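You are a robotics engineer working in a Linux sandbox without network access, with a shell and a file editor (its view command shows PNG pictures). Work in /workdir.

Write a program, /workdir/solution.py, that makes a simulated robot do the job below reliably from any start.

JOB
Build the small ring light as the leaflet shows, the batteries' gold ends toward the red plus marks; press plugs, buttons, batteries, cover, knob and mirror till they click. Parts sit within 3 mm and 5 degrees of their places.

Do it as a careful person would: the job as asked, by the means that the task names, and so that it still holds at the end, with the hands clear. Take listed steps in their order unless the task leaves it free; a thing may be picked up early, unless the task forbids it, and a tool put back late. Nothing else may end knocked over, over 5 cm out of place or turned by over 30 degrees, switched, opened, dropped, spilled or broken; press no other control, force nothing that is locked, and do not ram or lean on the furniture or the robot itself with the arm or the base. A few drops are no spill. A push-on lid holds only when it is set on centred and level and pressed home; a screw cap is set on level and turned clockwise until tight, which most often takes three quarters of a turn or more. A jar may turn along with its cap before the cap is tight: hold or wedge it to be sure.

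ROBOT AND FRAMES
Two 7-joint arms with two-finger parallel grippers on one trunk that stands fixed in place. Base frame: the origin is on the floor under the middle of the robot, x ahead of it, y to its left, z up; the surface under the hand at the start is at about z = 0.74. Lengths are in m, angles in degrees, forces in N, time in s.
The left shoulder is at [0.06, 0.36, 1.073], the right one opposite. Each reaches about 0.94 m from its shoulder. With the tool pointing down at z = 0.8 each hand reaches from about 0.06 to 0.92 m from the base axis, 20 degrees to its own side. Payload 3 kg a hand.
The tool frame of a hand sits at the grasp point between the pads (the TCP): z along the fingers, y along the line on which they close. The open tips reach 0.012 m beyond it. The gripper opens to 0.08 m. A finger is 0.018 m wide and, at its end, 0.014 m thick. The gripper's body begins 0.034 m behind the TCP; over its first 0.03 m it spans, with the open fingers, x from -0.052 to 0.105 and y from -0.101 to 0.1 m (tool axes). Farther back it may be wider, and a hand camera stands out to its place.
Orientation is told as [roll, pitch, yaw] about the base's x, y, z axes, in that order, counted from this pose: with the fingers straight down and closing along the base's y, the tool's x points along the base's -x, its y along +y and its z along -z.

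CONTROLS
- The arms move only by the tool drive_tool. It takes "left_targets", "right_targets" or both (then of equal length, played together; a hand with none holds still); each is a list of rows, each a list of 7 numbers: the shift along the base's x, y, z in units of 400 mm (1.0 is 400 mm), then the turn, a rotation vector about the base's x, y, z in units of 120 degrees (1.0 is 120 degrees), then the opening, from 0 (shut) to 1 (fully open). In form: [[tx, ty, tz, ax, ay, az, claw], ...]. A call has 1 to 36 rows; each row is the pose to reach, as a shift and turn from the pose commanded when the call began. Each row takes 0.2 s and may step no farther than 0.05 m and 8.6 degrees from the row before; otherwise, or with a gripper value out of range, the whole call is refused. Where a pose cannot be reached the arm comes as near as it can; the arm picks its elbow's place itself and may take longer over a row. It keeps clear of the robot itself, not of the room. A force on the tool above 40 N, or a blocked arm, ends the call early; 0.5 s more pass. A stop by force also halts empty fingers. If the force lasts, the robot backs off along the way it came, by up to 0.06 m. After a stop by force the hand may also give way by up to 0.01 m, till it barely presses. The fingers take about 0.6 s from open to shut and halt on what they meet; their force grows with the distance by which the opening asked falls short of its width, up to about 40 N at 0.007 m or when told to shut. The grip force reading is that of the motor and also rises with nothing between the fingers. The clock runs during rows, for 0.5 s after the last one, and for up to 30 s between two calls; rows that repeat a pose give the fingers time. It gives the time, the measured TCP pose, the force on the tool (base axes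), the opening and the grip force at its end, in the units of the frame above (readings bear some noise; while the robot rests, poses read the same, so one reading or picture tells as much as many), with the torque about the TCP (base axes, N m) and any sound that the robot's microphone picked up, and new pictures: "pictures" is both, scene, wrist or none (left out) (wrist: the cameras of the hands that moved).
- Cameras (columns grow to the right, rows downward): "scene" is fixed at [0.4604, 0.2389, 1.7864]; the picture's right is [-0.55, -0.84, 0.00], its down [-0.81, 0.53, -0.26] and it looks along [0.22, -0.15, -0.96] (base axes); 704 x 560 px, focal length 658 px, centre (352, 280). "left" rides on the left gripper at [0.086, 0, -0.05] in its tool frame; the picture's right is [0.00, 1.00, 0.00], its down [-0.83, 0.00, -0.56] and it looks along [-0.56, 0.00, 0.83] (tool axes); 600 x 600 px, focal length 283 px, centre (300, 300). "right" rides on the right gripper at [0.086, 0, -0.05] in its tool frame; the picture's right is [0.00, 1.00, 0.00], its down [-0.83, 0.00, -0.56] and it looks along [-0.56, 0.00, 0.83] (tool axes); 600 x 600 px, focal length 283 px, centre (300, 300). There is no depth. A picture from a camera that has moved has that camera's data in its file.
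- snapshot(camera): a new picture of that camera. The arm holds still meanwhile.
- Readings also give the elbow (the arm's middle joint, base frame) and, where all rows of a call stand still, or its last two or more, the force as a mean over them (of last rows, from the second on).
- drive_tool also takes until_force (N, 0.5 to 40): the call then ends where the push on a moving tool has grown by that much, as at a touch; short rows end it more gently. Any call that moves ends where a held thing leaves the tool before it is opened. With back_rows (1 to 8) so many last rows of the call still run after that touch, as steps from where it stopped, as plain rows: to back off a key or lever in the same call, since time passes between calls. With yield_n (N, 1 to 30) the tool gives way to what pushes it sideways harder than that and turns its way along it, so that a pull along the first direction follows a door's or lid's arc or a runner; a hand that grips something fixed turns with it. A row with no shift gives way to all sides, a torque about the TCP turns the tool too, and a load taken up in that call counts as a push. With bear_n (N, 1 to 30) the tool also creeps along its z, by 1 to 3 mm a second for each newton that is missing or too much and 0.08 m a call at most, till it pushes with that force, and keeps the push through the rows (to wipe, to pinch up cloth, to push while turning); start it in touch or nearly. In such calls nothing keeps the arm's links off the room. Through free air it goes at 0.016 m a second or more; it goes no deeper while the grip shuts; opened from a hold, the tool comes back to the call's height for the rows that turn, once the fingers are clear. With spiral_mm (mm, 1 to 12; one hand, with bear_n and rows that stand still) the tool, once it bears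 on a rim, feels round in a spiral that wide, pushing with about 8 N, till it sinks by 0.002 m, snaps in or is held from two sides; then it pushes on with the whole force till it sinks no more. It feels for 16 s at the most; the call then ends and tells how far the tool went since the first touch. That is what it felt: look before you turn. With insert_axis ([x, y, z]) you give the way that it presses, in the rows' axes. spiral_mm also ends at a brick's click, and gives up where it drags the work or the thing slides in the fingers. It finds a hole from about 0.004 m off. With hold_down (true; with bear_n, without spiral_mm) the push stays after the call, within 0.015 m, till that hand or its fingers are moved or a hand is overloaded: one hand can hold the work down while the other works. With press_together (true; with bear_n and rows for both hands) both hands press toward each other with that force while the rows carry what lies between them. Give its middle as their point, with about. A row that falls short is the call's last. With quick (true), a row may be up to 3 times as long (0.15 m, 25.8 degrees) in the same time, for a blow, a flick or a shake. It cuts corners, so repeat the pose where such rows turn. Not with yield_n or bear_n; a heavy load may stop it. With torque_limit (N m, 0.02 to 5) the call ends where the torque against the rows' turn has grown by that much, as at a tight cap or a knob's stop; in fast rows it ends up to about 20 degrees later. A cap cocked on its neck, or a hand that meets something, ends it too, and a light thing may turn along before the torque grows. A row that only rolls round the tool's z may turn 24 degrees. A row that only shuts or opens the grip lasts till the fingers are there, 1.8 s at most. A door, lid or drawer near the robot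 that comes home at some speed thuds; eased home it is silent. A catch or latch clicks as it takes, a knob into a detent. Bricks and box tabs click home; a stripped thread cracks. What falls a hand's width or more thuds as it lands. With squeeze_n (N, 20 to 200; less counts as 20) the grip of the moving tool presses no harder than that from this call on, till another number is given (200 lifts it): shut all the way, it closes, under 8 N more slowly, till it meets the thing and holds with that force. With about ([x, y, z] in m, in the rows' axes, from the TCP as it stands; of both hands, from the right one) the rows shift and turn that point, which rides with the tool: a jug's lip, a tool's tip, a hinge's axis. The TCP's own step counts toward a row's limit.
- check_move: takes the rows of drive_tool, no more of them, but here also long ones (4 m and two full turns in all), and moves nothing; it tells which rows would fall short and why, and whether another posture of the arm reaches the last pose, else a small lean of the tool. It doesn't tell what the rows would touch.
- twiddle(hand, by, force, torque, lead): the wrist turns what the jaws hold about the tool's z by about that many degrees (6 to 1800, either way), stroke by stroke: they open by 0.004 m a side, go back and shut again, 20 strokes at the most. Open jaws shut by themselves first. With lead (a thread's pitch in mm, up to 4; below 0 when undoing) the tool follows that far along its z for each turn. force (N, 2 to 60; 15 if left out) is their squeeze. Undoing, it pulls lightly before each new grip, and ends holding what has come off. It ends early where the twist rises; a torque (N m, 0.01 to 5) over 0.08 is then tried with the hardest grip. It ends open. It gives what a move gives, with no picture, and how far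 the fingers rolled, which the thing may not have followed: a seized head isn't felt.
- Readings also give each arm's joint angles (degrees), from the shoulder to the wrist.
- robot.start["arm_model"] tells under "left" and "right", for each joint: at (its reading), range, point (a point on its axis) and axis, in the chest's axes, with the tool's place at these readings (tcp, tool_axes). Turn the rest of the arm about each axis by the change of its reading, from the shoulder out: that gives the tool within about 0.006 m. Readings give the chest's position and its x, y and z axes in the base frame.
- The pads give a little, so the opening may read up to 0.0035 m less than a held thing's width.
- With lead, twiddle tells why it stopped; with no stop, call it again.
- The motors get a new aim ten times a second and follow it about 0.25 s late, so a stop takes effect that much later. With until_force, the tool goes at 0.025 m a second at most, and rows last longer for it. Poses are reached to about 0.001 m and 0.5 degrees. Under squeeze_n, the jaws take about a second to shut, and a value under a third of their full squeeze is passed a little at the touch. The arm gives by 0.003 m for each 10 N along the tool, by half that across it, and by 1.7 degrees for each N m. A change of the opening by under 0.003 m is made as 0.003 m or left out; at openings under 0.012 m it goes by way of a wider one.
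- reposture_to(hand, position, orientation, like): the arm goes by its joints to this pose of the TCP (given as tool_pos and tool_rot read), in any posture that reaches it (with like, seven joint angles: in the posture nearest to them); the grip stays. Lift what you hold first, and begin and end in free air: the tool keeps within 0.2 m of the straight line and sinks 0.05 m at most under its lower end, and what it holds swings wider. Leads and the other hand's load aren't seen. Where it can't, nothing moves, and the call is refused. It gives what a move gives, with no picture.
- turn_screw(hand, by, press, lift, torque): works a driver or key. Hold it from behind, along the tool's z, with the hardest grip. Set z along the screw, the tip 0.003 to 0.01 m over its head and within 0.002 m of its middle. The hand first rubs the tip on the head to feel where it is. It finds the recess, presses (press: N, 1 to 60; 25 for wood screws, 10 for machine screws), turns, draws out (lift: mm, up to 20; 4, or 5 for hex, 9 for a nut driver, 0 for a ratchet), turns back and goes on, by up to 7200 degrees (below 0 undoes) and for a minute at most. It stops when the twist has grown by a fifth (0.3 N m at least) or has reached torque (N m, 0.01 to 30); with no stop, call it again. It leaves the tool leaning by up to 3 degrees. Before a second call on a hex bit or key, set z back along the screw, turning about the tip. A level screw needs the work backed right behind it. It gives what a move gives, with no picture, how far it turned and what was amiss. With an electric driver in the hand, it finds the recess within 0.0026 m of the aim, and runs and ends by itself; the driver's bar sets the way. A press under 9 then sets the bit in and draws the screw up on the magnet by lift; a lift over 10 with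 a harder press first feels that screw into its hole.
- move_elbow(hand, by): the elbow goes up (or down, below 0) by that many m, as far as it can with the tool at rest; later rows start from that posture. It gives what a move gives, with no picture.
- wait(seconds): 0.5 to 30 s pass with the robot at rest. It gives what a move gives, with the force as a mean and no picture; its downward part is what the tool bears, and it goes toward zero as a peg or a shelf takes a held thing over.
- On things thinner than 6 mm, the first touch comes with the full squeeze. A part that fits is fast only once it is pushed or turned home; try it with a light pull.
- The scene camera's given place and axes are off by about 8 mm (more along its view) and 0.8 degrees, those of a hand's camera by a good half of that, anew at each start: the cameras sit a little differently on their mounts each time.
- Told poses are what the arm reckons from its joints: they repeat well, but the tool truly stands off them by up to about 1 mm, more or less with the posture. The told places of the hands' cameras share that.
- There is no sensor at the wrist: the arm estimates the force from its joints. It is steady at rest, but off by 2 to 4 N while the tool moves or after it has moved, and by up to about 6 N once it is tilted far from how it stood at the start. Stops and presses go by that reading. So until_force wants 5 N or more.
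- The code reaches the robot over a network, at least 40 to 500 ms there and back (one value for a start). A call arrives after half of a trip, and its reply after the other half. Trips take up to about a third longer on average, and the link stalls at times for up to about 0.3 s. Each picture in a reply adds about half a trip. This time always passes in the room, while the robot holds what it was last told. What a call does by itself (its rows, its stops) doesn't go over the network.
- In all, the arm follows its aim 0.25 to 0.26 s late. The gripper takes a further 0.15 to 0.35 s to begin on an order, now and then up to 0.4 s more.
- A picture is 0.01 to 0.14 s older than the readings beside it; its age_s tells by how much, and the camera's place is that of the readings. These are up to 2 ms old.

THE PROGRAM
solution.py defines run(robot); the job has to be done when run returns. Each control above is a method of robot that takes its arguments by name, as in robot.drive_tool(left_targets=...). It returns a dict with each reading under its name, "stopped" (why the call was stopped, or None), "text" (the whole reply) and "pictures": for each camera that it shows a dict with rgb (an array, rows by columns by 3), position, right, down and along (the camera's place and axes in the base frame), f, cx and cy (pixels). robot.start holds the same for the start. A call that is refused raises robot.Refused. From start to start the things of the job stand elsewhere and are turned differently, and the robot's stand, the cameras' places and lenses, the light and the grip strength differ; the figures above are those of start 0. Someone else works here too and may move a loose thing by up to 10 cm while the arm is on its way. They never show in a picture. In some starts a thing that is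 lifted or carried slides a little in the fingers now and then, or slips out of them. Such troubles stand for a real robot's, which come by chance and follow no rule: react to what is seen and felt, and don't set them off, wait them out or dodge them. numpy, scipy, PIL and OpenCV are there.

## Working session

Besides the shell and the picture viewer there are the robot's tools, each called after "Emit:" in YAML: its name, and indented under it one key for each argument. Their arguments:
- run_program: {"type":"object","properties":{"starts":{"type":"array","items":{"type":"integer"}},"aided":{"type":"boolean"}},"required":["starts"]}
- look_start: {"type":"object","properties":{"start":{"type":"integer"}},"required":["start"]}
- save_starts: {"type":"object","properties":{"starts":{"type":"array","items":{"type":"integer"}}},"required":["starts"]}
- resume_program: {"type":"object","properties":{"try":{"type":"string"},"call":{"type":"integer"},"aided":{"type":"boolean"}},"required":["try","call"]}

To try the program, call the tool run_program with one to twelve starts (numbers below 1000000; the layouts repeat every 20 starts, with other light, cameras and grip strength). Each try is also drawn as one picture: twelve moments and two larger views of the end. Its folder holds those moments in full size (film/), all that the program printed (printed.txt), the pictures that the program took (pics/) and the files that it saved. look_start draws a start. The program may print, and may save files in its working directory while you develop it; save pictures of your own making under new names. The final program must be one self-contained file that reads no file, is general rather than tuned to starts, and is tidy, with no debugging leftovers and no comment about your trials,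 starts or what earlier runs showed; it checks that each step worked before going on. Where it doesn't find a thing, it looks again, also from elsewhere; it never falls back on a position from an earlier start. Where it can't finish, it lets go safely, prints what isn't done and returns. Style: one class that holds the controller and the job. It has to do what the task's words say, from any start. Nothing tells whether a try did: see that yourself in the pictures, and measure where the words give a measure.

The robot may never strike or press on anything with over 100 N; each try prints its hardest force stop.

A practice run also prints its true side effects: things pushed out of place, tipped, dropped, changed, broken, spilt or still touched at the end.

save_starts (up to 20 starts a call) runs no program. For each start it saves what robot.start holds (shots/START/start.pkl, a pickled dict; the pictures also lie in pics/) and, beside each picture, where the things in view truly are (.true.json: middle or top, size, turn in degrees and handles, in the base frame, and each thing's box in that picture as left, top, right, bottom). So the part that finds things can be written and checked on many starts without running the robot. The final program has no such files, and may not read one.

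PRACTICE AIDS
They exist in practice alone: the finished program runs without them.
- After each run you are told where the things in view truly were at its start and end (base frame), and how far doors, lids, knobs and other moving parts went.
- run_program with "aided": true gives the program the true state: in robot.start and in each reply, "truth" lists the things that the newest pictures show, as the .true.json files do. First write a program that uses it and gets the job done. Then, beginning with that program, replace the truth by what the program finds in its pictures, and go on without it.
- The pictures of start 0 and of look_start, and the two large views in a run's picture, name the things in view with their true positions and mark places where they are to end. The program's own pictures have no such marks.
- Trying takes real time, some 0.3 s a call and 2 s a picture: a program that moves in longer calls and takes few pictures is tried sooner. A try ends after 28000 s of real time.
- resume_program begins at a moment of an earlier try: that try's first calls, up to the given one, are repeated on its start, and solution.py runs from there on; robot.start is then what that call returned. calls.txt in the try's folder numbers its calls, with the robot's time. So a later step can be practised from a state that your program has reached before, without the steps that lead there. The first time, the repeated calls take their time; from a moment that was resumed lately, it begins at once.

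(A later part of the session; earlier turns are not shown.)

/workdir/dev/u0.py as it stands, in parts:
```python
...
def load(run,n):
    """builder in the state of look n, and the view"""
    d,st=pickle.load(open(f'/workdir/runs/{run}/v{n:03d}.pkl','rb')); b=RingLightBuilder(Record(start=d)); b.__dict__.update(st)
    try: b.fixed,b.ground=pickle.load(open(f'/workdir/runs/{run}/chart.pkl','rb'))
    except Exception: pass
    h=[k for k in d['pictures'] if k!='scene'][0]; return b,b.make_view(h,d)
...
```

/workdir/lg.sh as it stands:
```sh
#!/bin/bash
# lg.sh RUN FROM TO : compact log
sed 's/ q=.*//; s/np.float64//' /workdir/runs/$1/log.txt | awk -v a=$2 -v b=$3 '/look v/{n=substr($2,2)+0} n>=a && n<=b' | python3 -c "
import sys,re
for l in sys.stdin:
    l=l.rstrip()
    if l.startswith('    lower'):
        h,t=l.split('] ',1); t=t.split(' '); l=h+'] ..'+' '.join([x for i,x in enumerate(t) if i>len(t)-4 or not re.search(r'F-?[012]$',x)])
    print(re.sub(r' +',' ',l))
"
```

```bash
cd /workdir; sed -n '258,270p;288,293p' runs/012_start3/log.txt | grep -E "look|TROU" | cut -c1-200; head -4 runs/012_start6/log.txt | cut -c1-200; ls runs/012_start3/film; python3 - <<'E'
import pickle,glob
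for r in ('012_start3','012_start6'):
    fs=sorted(glob.glob(f'runs/{r}/v*.pkl'))
    for f in (fs[-8:] if r[-1]=='3' else fs[:3]+fs[14:16]):
        d=pickle.load(open(f,'rb'))[0]; print(f[-8:],d['right_tool_pos'],d['right_tool_rot'],d['right_elbow'],d['right_joint angles'],d['right_ft_force'])
E
python3 - <<'E'
import cv2,glob,numpy as np
fs=sorted(glob.glob('/workdir/runs/012_start3/film/*.png')); 
a=[cv2.resize(cv2.imread(f),(640,510)) for f in (fs[-1],fs[-2],'/workdir/shots/3/pics/000_scene.png','/workdir/shots/6/pics/000_scene.png')]
cv2.imwrite('/workdir/tmp/v.png',np.vstack([np.hstack(a[:2]),np.hstack(a[2:])]))
E
```

```text
  look v063 right [689.6 -34.4 801.6 y15.7 s0.5] t=886.4 from place q=[-5.8, 60.1, 43.9, 83.5, -46.6, 56.2, 35.1]
TROUBLE the right hand did not arrive: stopped in row 13 (right hand): the arm was blocked; the commanded pose is now the measured one advance>pick>travel>park>sweep>move>move
TROUBLE the right hand did not arrive: stopped in row 2 (right hand): the arm was blocked (forearm on something outside); the commanded pose is now the measured one advance>pick>travel>park>sweep>move
  look v064 left [622.1 222.5 801.2 y-15.1 s0.2] t=921.1 from pick q=[43.7, 35.0, -28.8, 119.0, 30.2, 33.2, -21.7]
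TROUBLE the right hand did not arrive: stopped in row 10 (right hand): the arm was blocked; the commanded pose is now the measured one <lambda>>park>sweep>move>move
TROUBLE the right hand did not arrive: stopped in row 8 (right hand): the arm was blocked (forearm on something outside); the commanded pose is now the measured one advance>survey>travel>park>sweep>mo
  look v001 left [400.2 149.6 1050.1 y-0.1 s0.2] t=7.7 from survey q=[12.3, -25.8, 18.6, 146.9, 9.4, 58.1, 24.1]
    find housing [776.8 191.6 737.1 y-8.3 s0.0] 1.72
  look v002 right [399.9 -150.1 1049.9 y-0.1 s0.3] t=17.5 from survey q=[23.6, -24.9, 7.8, 147.3, 3.8, 57.3, 28.8]
00_0s.png
01_53s.png
02_94s.png
03_133s.png
04_188s.png
05_265s.png
06_328s.png
07_450s.png
08_620s.png
09_808s.png
10_897s.png
11_999s.png
v062.pkl [0.5815, -0.2499, 0.8021] [-0.1, 0.2, 14.7] [0.285, -0.4599, 1.287] [-38.2, 38.1, 47.0, 126.3, -49.6, 36.6, 30.7] [-0.8, -0.6, 0.3]
v063.pkl [0.6896, -0.0344, 0.8016] [-0.3, 0.4, 15.6] [0.368, -0.3342, 1.179] [-5.8, 60.1, 43.9, 83.5, -46.6, 56.2, 35.1] [-1.3, 1.1, 0.2]
v064.pkl [0.3999, -0.3999, 1.0197] [-0.1, -0.2, 30.0] [-0.041, -0.5739, 1.298] [-131.4, 54.3, 127.1, 156.0, -43.5, 70.4, -1.5] [-0.1, 0.5, -1.6]
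v065.pkl [0.3999, -0.3999, 1.0197] [-0.1, -0.2, 30.0] [-0.041, -0.5739, 1.298] [-131.4, 54.3, 127.1, 156.0, -43.5, 70.4, -1.5] [-0.7, 0.9, -1.1]
v066.pkl [0.3999, -0.4, 1.0197] [-0.1, -0.2, 30.0] [-0.041, -0.5739, 1.298] [-131.4, 54.3, 127.1, 156.0, -43.5, 70.4, -1.5] [-1.4, -0.1, -1.2]
v067.pkl [0.4, -0.3999, 1.0197] [-0.1, -0.2, 30.0] [-0.041, -0.5739, 1.298] [-131.4, 54.3, 127.1, 155.9, -43.5, 70.4, -1.5] [-1.3, 0.8, -0.7]
v068.pkl [0.5701, -0.3637, 0.8015] [0.0, 0.0, -5.1] [0.247, -0.5129, 1.2929] [-54.4, 36.9, 49.4, 130.6, -52.5, 35.2, 40.5] [-1.5, -0.5, 0.4]
v069.pkl [0.5805, -0.0654, 0.8015] [0.1, 0.2, 15.6] [0.3409, -0.394, 1.236] [-20.2, 50.3, 51.7, 111.9, -55.2, 47.1, 47.8] [-0.8, 2.1, 0.0]
v001.pkl [0.4002, -0.4, 1.0196] [-0.1, 0.0, 30.0] [-0.0511, -0.417, 1.3749] [13.8, -35.7, -20.8, 158.7, -14.5, 56.1, -25.1] [-1.1, 0.3, 1.4]
v002.pkl [0.3999, -0.1501, 1.0499] [0.0, -0.1, -0.1] [0.0019, -0.3732, 1.3941] [23.6, -24.9, 7.8, 147.3, 3.8, 57.3, 28.8] [-1.6, -1.0, 2.0]
v003.pkl [0.6211, -0.0522, 0.9794] [0.0, -0.1, -0.1] [0.2321, -0.279, 1.338] [21.7, 21.1, 7.9, 104.1, -3.6, 55.0, 31.2] [-1.2, -0.8, 0.6]
v015.pkl [0.3997, -0.4001, 1.0196] [-0.2, 0.0, 29.9] [-0.046, -0.346, 1.381] [-7.1, -33.8, 0.5, 159.2, 0.1, 54.5, -36.7] [-1.0, -0.9, 0.7]
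v016.pkl [0.3996, -0.4001, 1.0196] [-0.2, 0.0, 29.9] [-0.046, -0.346, 1.381] [-7.1, -33.8, 0.5, 159.2, 0.1, 54.5, -36.7] [-0.2, -0.3, 1.0]
```

View /workdir/tmp/v.png

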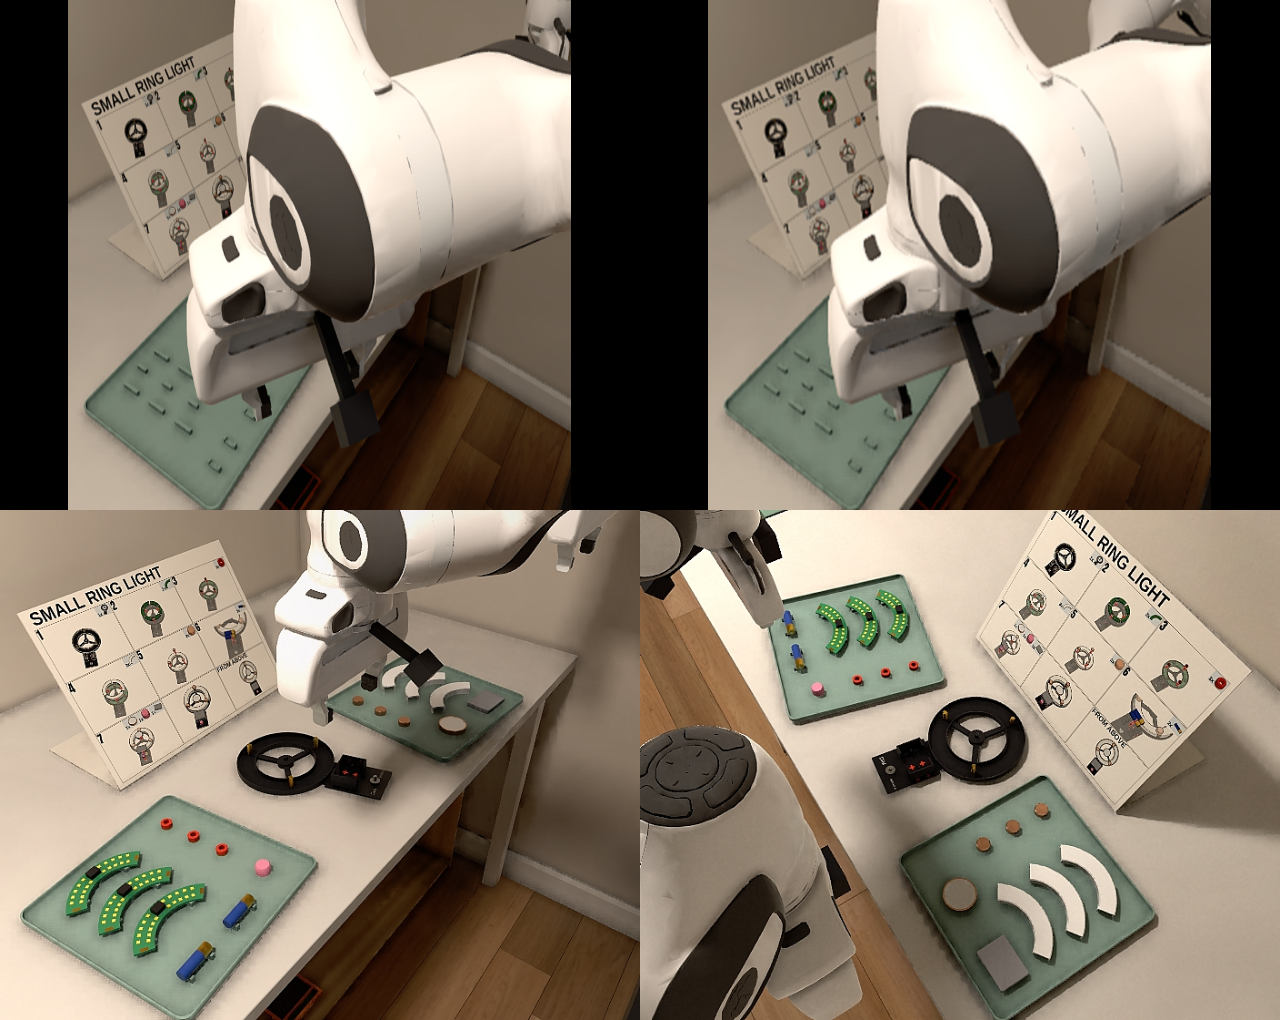

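```bash
cd /workdir; sed -n '186,240p' runs/012_start0/log.txt >/dev/null; ./lg.sh 012_start0 56 66 | cut -c1-300 | grep -v "^ ->" | head -50; echo; ./lg.sh 012_start3 36 44 | cut -c1-300 | grep -v "^ ->" | head -50
```

```text
 look v056 left [559.8 29.8 802.2 y-30.2 s0.6] t=817.7 from pick
 refit battery in track_part [556.9 32.0 739.9 y-120.2 s0.0] step [-0.18 -3.72 -0.18 -0. -0. -0.2 ] sup 0.79
 refit battery in track_part [562.1 29.1 743.7 y-120.5 s0.0] step [-0.29 2.29 -0.15 0. -0. -0.48] sup 0.36
 grasp off [ 0.43 -0.12 -0.34] gap 13.1 F [ 0.2 -0.9 -0.7] grip 39.5
 look v057 left [581.4 113.3 802.0 y84.2 s0.5] t=830.3 from place
 refit battery in track_held [581.4 113.8 785.0 y-5.8 s0.4] step [ 0.47 -0.03 0.05 0. 0.02 0.05] sup 0.51
 refit housing in track_housing [683.7 103.5 739.8 y-5.5 s0.0] step [ 0.08 -0.02 -0.35 0. -0. 0.08] sup 0.89
 lower [581.1 112.9 766.3 y84.5 s0.0] ..2.8(0.1,0.0)F4 1.1(0.0,-0.3)F4*snap 0.1(-0.1,-0.3)F4 0.1(-0.1,-0.3)F0
PLAN battery left cost 1.9 at [590.4 443.0 764.4 y-95.4 s0.0] makeshift False cpu 0.0
 look v058 left [589.6 443.2 802.2 y-95.4 s0.2] t=858.7 from pick
 refit battery in track_part [589.8 439.2 744.0 y-4.8 s0.0] step [-0.32 -3.87 0.25 -0. -0. 0.57] sup 0.69
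 refit battery in track_part [589.9 441.6 747.1 y-5.1 s0.0] step [-0.38 -1.45 -0.33 0. -0. 0.3 ] sup 0.85
 grasp off [-0.23 0.27 0.41] gap 13.1 F [-0.8 0.2 -0.8] grip 40.0
 look v059 left [563.0 115.0 802.4 y-95.8 s0.6] t=869.2 from place
 refit battery in track_held [563.0 114.9 785.4 y-6.0 s0.6] step [-0.01 0.06 -0.01 -0.01 0.02 -0.26] sup 1.00
 refit housing in track_housing [683.8 102.8 740.3 y-4.9 s0.0] step [ 0.14 -0.69 0.2 -0. -0. 0.61] sup 0.93
 lower [563.2 113.1 766.9 y-94.6 s0.0] ..9.7(0.4,0.1)F4 9.6(0.3,0.1)F6 9.8(-0.6,0.5)F1
 lower [563.2 113.1 776.3 y-94.6 s0.0] ..6.2(-0.2,0.2)F3 5.1(-0.0,-0.1)F3 3.6(0.2,0.1)F3 1.9(0.2,0.1)F4 0.9(0.1,0.2)F3*snap 0.1(0.2,0.2)F4 0.3(0.1,0.2)F1
PLAN mirror left cost 1.5 at [586.2 -133.8 758.9 y-45.0 s0.0] makeshift False cpu 0.1
 look v060 left [586.3 -133.3 802.5 y-45.3 s0.3] t=908.9 from pick
 refit mirror in track_part [586.5 -134.1 743.7 y0.0 s0.0] step [ 0.22 -0.25 -0.04 -0. -0. 0. ] sup 0.92
 grasp off [-0.07 0.17 1.21] gap 48.3 F [-0.2 -0.9 0. ] grip 40.0
 look v061 left [683.3 102.6 802.5 y-35.0 s0.3] t=920.0 from place
 refit mirror in track_held [683.1 102.9 786.6 y-35.0 s0.5] step [-0.35 0.04 -0.67 -0.01 0.42 0. ] sup 0.87
 refit housing in track_housing [683.5 103.0 740.3 y-5.0 s0.0] step [-0.31 0.12 0.21 0. 0. -0.11] sup 0.90
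 lower [683.7 102.8 767.5 y-35.0 s0.4] ..1.7(0.4,-0.2)F4 1.7(0.4,-0.1)F8/0,0 1.7(0.4,-0.2)F10/-1,1 1.6(0.6,-0.2)F14/-3,2 1.5(0.6,-0.2)F16/-4,2 1.5(0.6,-0.2)F16/-2,1 0.7(0.2,0.0)F19/-4,3*snap 0.7(0.2,0.0)F20/-3,2 0.9(-1.4,0.7)F-0
PLAN knob left cost 0.3 at [601.6 362.7 760.7 y-0.0 s0.0] makeshift False cpu 0.0
 look v062 left [601.2 362.1 801.7 y-0.1 s0.3] t=949.2 from pick
 refit knob in track_part [601.8 362.3 743.8 y-0.0 s0.0] step [ 0.18 -0.4 0.05 -0. -0. -0. ] sup 1.00
 grasp off [-0.42 -0.68 -0.18] gap 19.8 F [ 0.9 -1.3 0. ] grip 40.4
 look v063 left [527.9 115.9 802.1 y-5.2 s0.2] t=959.6 from place
 refit knob in track_held [528.0 115.9 785.2 y-5.2 s0.3] step [ 0.13 0.03 0.12 -0.01 -0.07 0. ] sup 0.63
 refit housing in track_housing [682.2 104.0 740.4 y-4.8 s0.0] step [-1.34 1.03 0.27 -0. -0. 0.18] sup 0.75
 lower [526.6 117.0 767.3 y-4.8 s0.1] ..6.5(-0.1,0.0)F4 6.4(-0.0,0.0)F8/-2,3 6.4(-0.1,0.0)F-1
 lower [527.8 117.0 767.3 y-4.8 s0.1] ..6.8(-0.7,-0.1)F4 6.8(-0.7,-0.1)F8/-2,2 6.8(-0.7,-0.1)F3
 lower [527.2 118.0 767.3 y-4.8 s0.1] ..6.7(-0.1,-0.6)F4 6.6(-0.1,-0.7)F8/-3,3 6.8(0.1,-0.1)F-0
 lower [526.0 118.0 767.3 y-4.8 s0.1] ..0.3(0.4,-0.2)F4 0.2(0.7,-0.5)F7/-1,2 0.1(0.7,-0.5)F12/-2,-0 0.0(0.7,-0.4)F14/-2,0 -0.7(0.1,-0.0)F14/-4,1*snap -0.7(0.1,-0.0)F18/-4,2 -0.6(0.1,0.1)F2
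PLAN cover right cost 1.8 at [589.8 -248.3 758.0 y3.3 s0.0] makeshift False cpu 0.0
 look v064 right [589.3 -248.3 802.0 y3.0 s0.3] t=1012.8 from pick
 refit cover in track_part [590.1 -248.8 743.7 y2.8 s0.0] step [ 0.2 -0.56 -0.05 0. 0. -0.47] sup 0.99
 grasp off [-0.68 0.1 0.23] gap 63.4 F [-0.1 -0.3 0.5] grip 40.3
 look v065 right [570.4 113.7 802.2 y-4.7 s0.4] t=1023.8 from place
 refit cover in track_held [570.9 113.6 787.4 y-4.6 s0.3] step [ 0.52 0.03 -0.02 0.11 0.05 0.11] sup 0.94
 refit housing in track_housing [681.5 104.1 740.0 y-5.2 s0.0] step [-0.7 0.12 -0.13 0. -0. -0.46] sup 0.85
 lower [569.4 114.4 773.8 y-5.4 s0.1] ..0.9(0.4,0.4)F6 0.9(0.5,0.4)F8/-2,-2 0.8(0.6,0.5)F12/-2,-4 0.8(0.7,0.4)F13/-2,-2 -0.3(0.5,-0.0)F16/-2,-5*snap -0.3(0.5,-0.0)F17/-4,-3 -0.3(0.2,-0.3)F-1
END

 look v036 left [641.2 12.0 802.0 y-43.8 s0.3] t=345.5 from place
 refit plug in track_held [640.9 12.1 786.5 y-43.8 s0.3] step [-0.18 -0.08 0.01 0.01 0. 0. ] sup 0.96
 refit housing in track_housing [688.0 -33.4 740.2 y16.2 s0.0] step [ 0.44 0.53 0.14 -0. 0. 0.29] sup 0.87
 lower [640.6 12.2 762.9 y-43.8 s0.0] ..7.6(0.1,-0.1)F3 7.1(0.1,-0.1)F5 6.5(0.1,0.1)F7/-2,-0 6.1(0.1,0.1)F9/-2,0 5.0(0.4,0.2)F10/-3,0 4.5(0.4,0.2)F12/-2,-1 0.8(0.2,-0.2)F7/0,-2*snap 0.5(0.2,-0.2)F8/-0,-2 0.5(-0.2,0.2)F1
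PLAN plug left cost 1.8 at [797.7 243.1 759.2 y-15.0 s0.0] makeshift False cpu 0.1
 look v037 left [797.7 243.6 801.8 y-14.9 s0.4] t=371.5 from pick
 refit plug in track_part [796.5 243.0 743.7 y0.0 s0.0] step [-1.25 -0.09 -0.03 0. 0. 0. ] sup 0.88
 grasp off [-0.07 0.69 -0.46] gap 15.2 F [-1.9 0.3 1.5] grip 27.0
 look v038 left [671.6 -97.1 801.7 y-103.3 s0.2] t=382.4 from place
 refit plug in track_held [671.3 -98.1 786.4 y-103.3 s0.3] step [ 1.02 -0.01 0.22 -0. -0.06 -0. ] sup 0.96
 refit housing in track_housing [687.0 -33.0 740.2 y16.2 s0.0] step [-0.93 0.42 0.08 -0. 0. 0.06] sup 0.83
 lower [671.6 -96.2 762.7 y-103.8 s0.1] ..7.0(-0.2,-0.0)F4 6.3(0.2,-0.1)F5 6.1(0.3,-0.1)F8/-3,1 5.6(0.2,0.1)F10/-3,2 4.5(0.1,-0.0)F10/-1,-0 3.8(0.0,-0.1)F12/-0,1 0.0(-0.1,-0.0)F8/2,-0*snap -0.1(0.0,-0.0)F11/-3,2 0.0(-0.6,0.5)F2
PLAN diffuser right cost 1.9 at [707.9 -342.8 761.9 y-95.2 s0.0] makeshift False cpu 0.2
 look v039 right [707.8 -342.6 801.7 y-95.0 s0.3] t=416.8 from pick
 refit diffuser in track_part [708.6 -341.7 742.9 y-5.1 s0.0] step [ 0.58 1.16 -0.75 0. 0. 0.09] sup 0.87
 grasp off [0.01 0.43 0.15] gap 24.8 F [ 0. -0.1 -0.6] grip 26.6
 look v040 right [702.5 31.1 802.0 y-14.0 s0.3] t=427.7 from place
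 refit diffuser in track_held [701.8 32.3 783.4 y74.7 s0.6] step [-0.93 0.96 -0.14 -0.2 -0.58 -1.38] sup 0.61
 refit housing in track_housing [686.7 -32.5 739.9 y15.8 s0.0] step [-0.32 0.52 -0.18 -0. -0. -0.44] sup 0.95
 lower [703.8 30.2 765.6 y-12.8 s0.6] ..9.1(-0.2,-0.0)F4 9.0(-0.1,-0.0)F6/-4,-1 9.0(0.0,0.1)F8/-4,-2 9.1(-0.2,-0.0)F2
 lower [705.0 30.2 765.6 y-12.8 s0.6] ..9.1(0.6,0.3)F4 9.1(0.8,0.5)F6/-3,-3 9.3(0.3,-0.2)F-1
 lower [704.4 31.3 765.6 y-12.8 s0.6] ..9.1(0.0,0.5)F4 8.9(0.4,0.9)F6/-2,0 9.4(0.0,-0.1)F0
 lower [703.2 31.3 765.6 y-12.8 s0.6] ..5.2(0.1,-0.3)F2 5.1(0.4,-0.1)F6 5.2(0.2,-0.2)F-1
 lower [702.6 30.2 765.6 y-12.8 s0.6] ..5.0(-0.6,0.2)F6/-3,1 5.0(-0.6,0.2)F8/-4,0 5.1(-0.5,0.2)F2
 lower [703.2 29.2 765.6 y-12.8 s0.6] ..5.3(-0.3,-0.1)F1 5.0(-0.2,0.0)F6 5.1(-0.2,-0.1)F1
 lower [704.4 29.2 765.6 y-12.8 s0.6] ..7.5(-0.3,0.1)F4 6.7(-0.4,0.1)F5 5.1(-0.4,0.1)F5 5.0(-0.3,0.2)F7/-3,-4 5.2(-0.4,0.1)F0
TROUBLE the diffuser does not go into its seat advance>place
 look v041 right [704.0 30.0 802.3 y-12.6 s0.5] t=483.4 from place
 refit diffuser in track_held [704.3 31.0 781.7 y77.3 s4.4] step [ 1.18 0.01 -1.94 0.19 -4.18 1.33] sup 0.55
 refit housing in track_housing [687.7 -34.4 739.9 y15.9 s0.0] step [ 1.02 -1.86 -0.21 -0. -0. 0.08] sup 0.93
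 lower [705.1 28.4 767.5 y-14.1 s4.8] ..6.8(0.0,0.0)F3 5.7(0.7,0.0)F3 4.4(0.3,-0.2)F3 3.2(0.4,-0.1)F4 3.2(0.4,-0.1)F6/-2,1 3.3(0.2,-0.4)F2
 lower [706.3 28.4 767.5 y-14.1 s4.8] ..3.7(0.1,0.5)F4 3.4(0.1,0.5)F5 3.4(0.2,0.6)F8/-4,1 3.7(-0.3,0.1)F-0
 lower [705.7 29.4 767.5 y-14.1 s4.8] ..3.4(0.6,0.0)F5 3.5(0.7,0.0)F7/1,-2 3.6(-0.1,0.0)F1
 lower [704.5 29.4 767.5 y-14.1 s4.8] ..3.2(0.1,-0.1)F4 3.2(0.2,0.0)F6/-3,-2 3.1(0.3,0.1)F9/-5,-3 3.5(-0.4,-0.3)F-1
 lower [703.9 28.4 767.5 y-14.1 s4.8] ..3.6(0.5,-0.5)F2 3.6(0.6,-0.3)F5 3.8(-0.4,-0.3)F-1
 lower [704.5 27.3 767.5 y-14.1 s4.8] ..3.6(0.3,-0.2)F3 3.6(0.6,-0.1)F4 3.6(0.6,-0.1)F6 3.8(-0.1,-0.4)F-0
 lower [705.7 27.3 767.5 y-14.1 s4.8] ..3.7(-0.1,-0.0)F3 3.7(0.1,0.2)F6/-3,-1 4.3(-0.8,-0.3)F-1
TROUBLE the diffuser does not go into its seat advance>place
SPOT [580.0 70.0 740.1 y120.0 s0.0] cpu 11.4
 look v042 right [581.4 70.2 802.5 y29.9 s4.9] t=558.6 from set_down
 refit diffuser in track_held [579.9 70.3 777.4 y120.0 s0.6] step [ 0.6 -0.21 -4.5 0.17 0.23 0.25] sup 0.87
 lower [581.3 70.0 765.2 y29.8 s4.5] ..-1.1(0.3,0.1)F-0 -1.5(0.4,-0.0)F2 -1.5(0.3,-0.1)F0
PLAN diffuser left cost 0.8 at [580.0 70.0 758.6 y30.0 s0.0] makeshift False cpu 0.2
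 look v043 left [579.2 69.8 801.8 y29.7 s0.3] t=578.0 from pick
 refit diffuser in track_part [580.6 70.5 739.7 y119.8 s0.0] step [ 0.09 -0.8 -0.44 0. -0. -0.23] sup 0.89
 grasp off [-0.55 -0.18 0.25] gap 24.8 F [-0.2 0.1 1.5] grip 26.8
 look v044 left [703.5 29.7 802.0 y-14.1 s0.3] t=587.8 from place
 refit diffuser in track_held [704.0 30.4 783.2 y76.0 s0.5] step [ 0.32 0.77 -0.31 0.32 0.05 0.12] sup 0.69
 refit housing in track_housing [688.2 -35.4 740.6 y15.8 s0.0] step [ 0.44 -1.05 0.52 -0. -0. -0.02] sup 0.89
 lower [703.8 28.0 766.5 y-14.3 s0.3] ..-0.1(0.8,0.2)F3 -0.3(0.7,0.6)F5 -0.3(-0.1,0.3)F2
```

```bash
cd /workdir; ls; wc -l src/*; cat build.sh; cat src/p1_shapes.py
```

```text
__pycache__
build.sh
dev
lg.sh
old
pics
runs
shots
solution.py
src
start0
tmp
  130 src/p1_shapes.py
  318 src/p2_see.py
  138 src/p3_find.py
  227 src/p4_move.py
  284 src/p5_job.py
 1097 total
#!/bin/bash
cd /workdir
if [ "$1" = final ]; then cat src/p*.py > solution.py; else cat src/p*.py dev/tail.py > solution.py; fi
python3 -m py_compile solution.py && wc -l solution.py
"""Builds the small ring light from the parts on the two trays.

Lengths are in mm and angles in degrees. Poses are 4 x 4 matrices in the base frame. Things are
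described as lists of convex pieces, each with a colour; they are found by matching these models
against the pictures of the hand cameras.
"""
from types import SimpleNamespace as Record

import cv2
import numpy as np
from scipy.optimize import linear_sum_assignment
from scipy.spatial.transform import Rotation


def pose(x=0.0, y=0.0, z=0.0, yaw=0.0, pitch=0.0, roll=0.0):
    matrix = np.eye(4)
    matrix[:3, :3] = Rotation.from_euler("ZYX", [yaw, pitch, roll], degrees=True).as_matrix()
    matrix[:3, 3] = x, y, z
    return matrix


def moved(frame, points):
    return np.asarray(points, float) @ frame[:3, :3].T + frame[:3, 3]


def nudged(frame, step, axes=np.eye(3)):
    """The frame, shifted and turned in place by six numbers that count along the given axes."""
    result = frame.copy()
    result[:3, 3] += axes @ step[:3]
    result[:3, :3] = Rotation.from_rotvec(axes @ step[3:], degrees=True).as_matrix() @ frame[:3, :3]
    return result


def heading(frame):
    return np.degrees(np.arctan2(-frame[0, 1], frame[1, 1]))


def slant(frame):
    return np.degrees(np.arccos(np.clip(frame[2, 2], -1, 1)))


def wrapped(angle, period=360.0):
    return (angle + period / 2) % period - period / 2


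def polar(radius, angle):
    return np.stack([radius * np.cos(np.radians(angle)), radius * np.sin(np.radians(angle))], -1)


def prism(corners, low, high):
    return np.array([(x, y, z) for z in (low, high) for x, y in corners], float)


def box(x0, x1, y0, y1, low, high):
    return prism([(x0, y0), (x1, y0), (x1, y1), (x0, y1)], low, high)


def disc(radius, low, high, at=(0, 0), sides=36):
    return prism(polar(radius, np.arange(sides) * 360 / sides) + at, low, high)


def arc(inner, outer, half_angle, low, high, at=(0, 0)):
    cuts = np.linspace(-half_angle, half_angle, int(half_angle / 2.5) + 1)
    return [prism(np.r_[polar(inner, pair), polar(outer, pair[::-1])] + at, low, high)
            for pair in zip(cuts, cuts[1:])]


def coloured(colour, pieces):
    return [(colour, piece) for piece in pieces]


def housing_shape():
    """Origin on the table under the ring's middle; the handle points along -x."""
    sides, posts = (1, -1), (0, 120, 240)
    plate = [box(-175.6, -82.2, -36.5, 36.5, 1.3, 5), box(-100, -78, -30, 30, 1.3, 4.5)]
    marks = [box(x - a, x + a, -8 - b, -8 + b, 5, 5.7) for x in (-103, -121)
             for a, b in ((4.4, 1.1), (1.1, 4.4))]
    ring = arc(50, 82, 180, 1.3, 5) + arc(50, 51.8, 180, 1.3, 11.4) + arc(80.2, 82, 180, 1.3, 11.4)
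    spokes = [moved(pose(yaw=a), box(0, 50.5, -4.7, 4.7, 1.3, 7.2)) for a in posts]
    hub = [disc(14, 1.3, 10.8), disc(3.5, 1.3, 19.3, sides=12)]
    walls = [wall * (1, side, 1) for side in sides for wall in (
        box(-133, -91, 26.5, 29.3, 1.3, 25.2), box(-133, -130, 12.5, 29.3, 1.3, 25.2),
        box(-94, -91, 12.5, 29.3, 1.3, 25.2))]
    pins = [np.r_[disc(4, 15, 24.9, polar(66, a), 16), disc(2.7, 15, 26.6, polar(66, a), 16)]
            for a in posts]
    return (coloured("black", plate) + coloured("red", marks) + coloured("black", ring + spokes + hub)
            + [("steel", disc(7.9, 9.3, 9.4, (-156, 0))), (None, disc(3.3, 9.4, 17.5, (-156, 0), 12))]
            + coloured("black", walls) + coloured("gold", pins))


def part_shapes():
    """Origins lie under the middle of each part; curved parts bulge along +x."""
    centre = (-66, 0)
    lamps = [moved(pose(-66, yaw=side * angle), box(r - 2.05, r + 2.05, -2.15, 2.15, 3.8, 3.9))
             for r in (60, 72) for side in (1, -1) for angle in range(11, 44, 8)]
    rod = lambda y0, y1: disc(7.2, y0, y1, (0, 7.2))[:, [0, 2, 1]]
    slab = lambda inset, low, high: np.concatenate(
        [disc(2.8, low, high, (i * (20.9 - inset), j * (29.3 - inset)), 12)
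         for i in (1, -1) for j in (1, -1)])
    return {
        "board": coloured("green", arc(53.2, 78.4, 55.4, 0, 3, centre)) + coloured("yellow", lamps)
        + [("black", box(-6, 6, -8, 8, 3, 10))],
        "plug": [("red", disc(8.4, 1.6, 8.6)), ("hole", disc(4.3, 8.5, 8.6))],
        "diffuser": coloured("shade", arc(53.7, 55, 55.3, 0, 12, centre) + arc(77.4, 78.7, 55.3, 0, 12, centre))
        + coloured("white", arc(53.7, 78.7, 55.3, 11.1, 12.6, centre)),
        "button": [("tan", np.r_[disc(10.85, 0, 8.7), disc(9.85, 8.7, 9.7)])],
        "battery": [("gold", rod(-24.3, -9.3)), ("blue", rod(-9.3, 24.3))],
        "mirror": [("tan", np.r_[disc(24.9, 0, 9.2, sides=60), disc(24.3, 9.2, 9.9, sides=60)]),
                   ("glass", disc(23, 9.5, 9.6, sides=60))],
        "knob": [("pink", np.r_[disc(10.5, 0, 12.2), disc(9.9, 12.2, 13.2)])],
        "cover": [("grey", np.r_[slab(0.1, 0, 8), slab(0.7, 8, 9)])],
    }


def pad_shape(gap):
    """The two dark finger pads, in the hand's frame."""
    g = gap / 2
    pad = np.r_[box(-9.56, 9.56, g, g + 8.97, -9.69, 4.67), box(-6.54, 6.54, g, g + 8.97, -12, -9.69)]
    return [(colour, piece * (1, side, 1)) for side in (1, -1)
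            for colour, piece in (("pad", pad), (None, box(-9, 9, g - 2.5, g + 0.5, -10, 6)))]


def hand_shape(gap):
    """What the hand may hide in its own camera's picture, in the hand's frame."""
    g = gap / 2
    finger = (box(-10, 10, g - 0.5, g + 15, -12, 9.5),
              np.r_[box(-10, 10, g + 5, g + 16, 8, 9), box(-11.5, 11.5, g + 12, g + 26, 25, 30)],
              box(-12, 12, g + 5, g + 28, 26, 42))
    return coloured(None, [piece * (1, side, 1) for side in (1, -1) for piece in finger]
                    + [box(-24, 24, -100, 100, 34, 60)])
```

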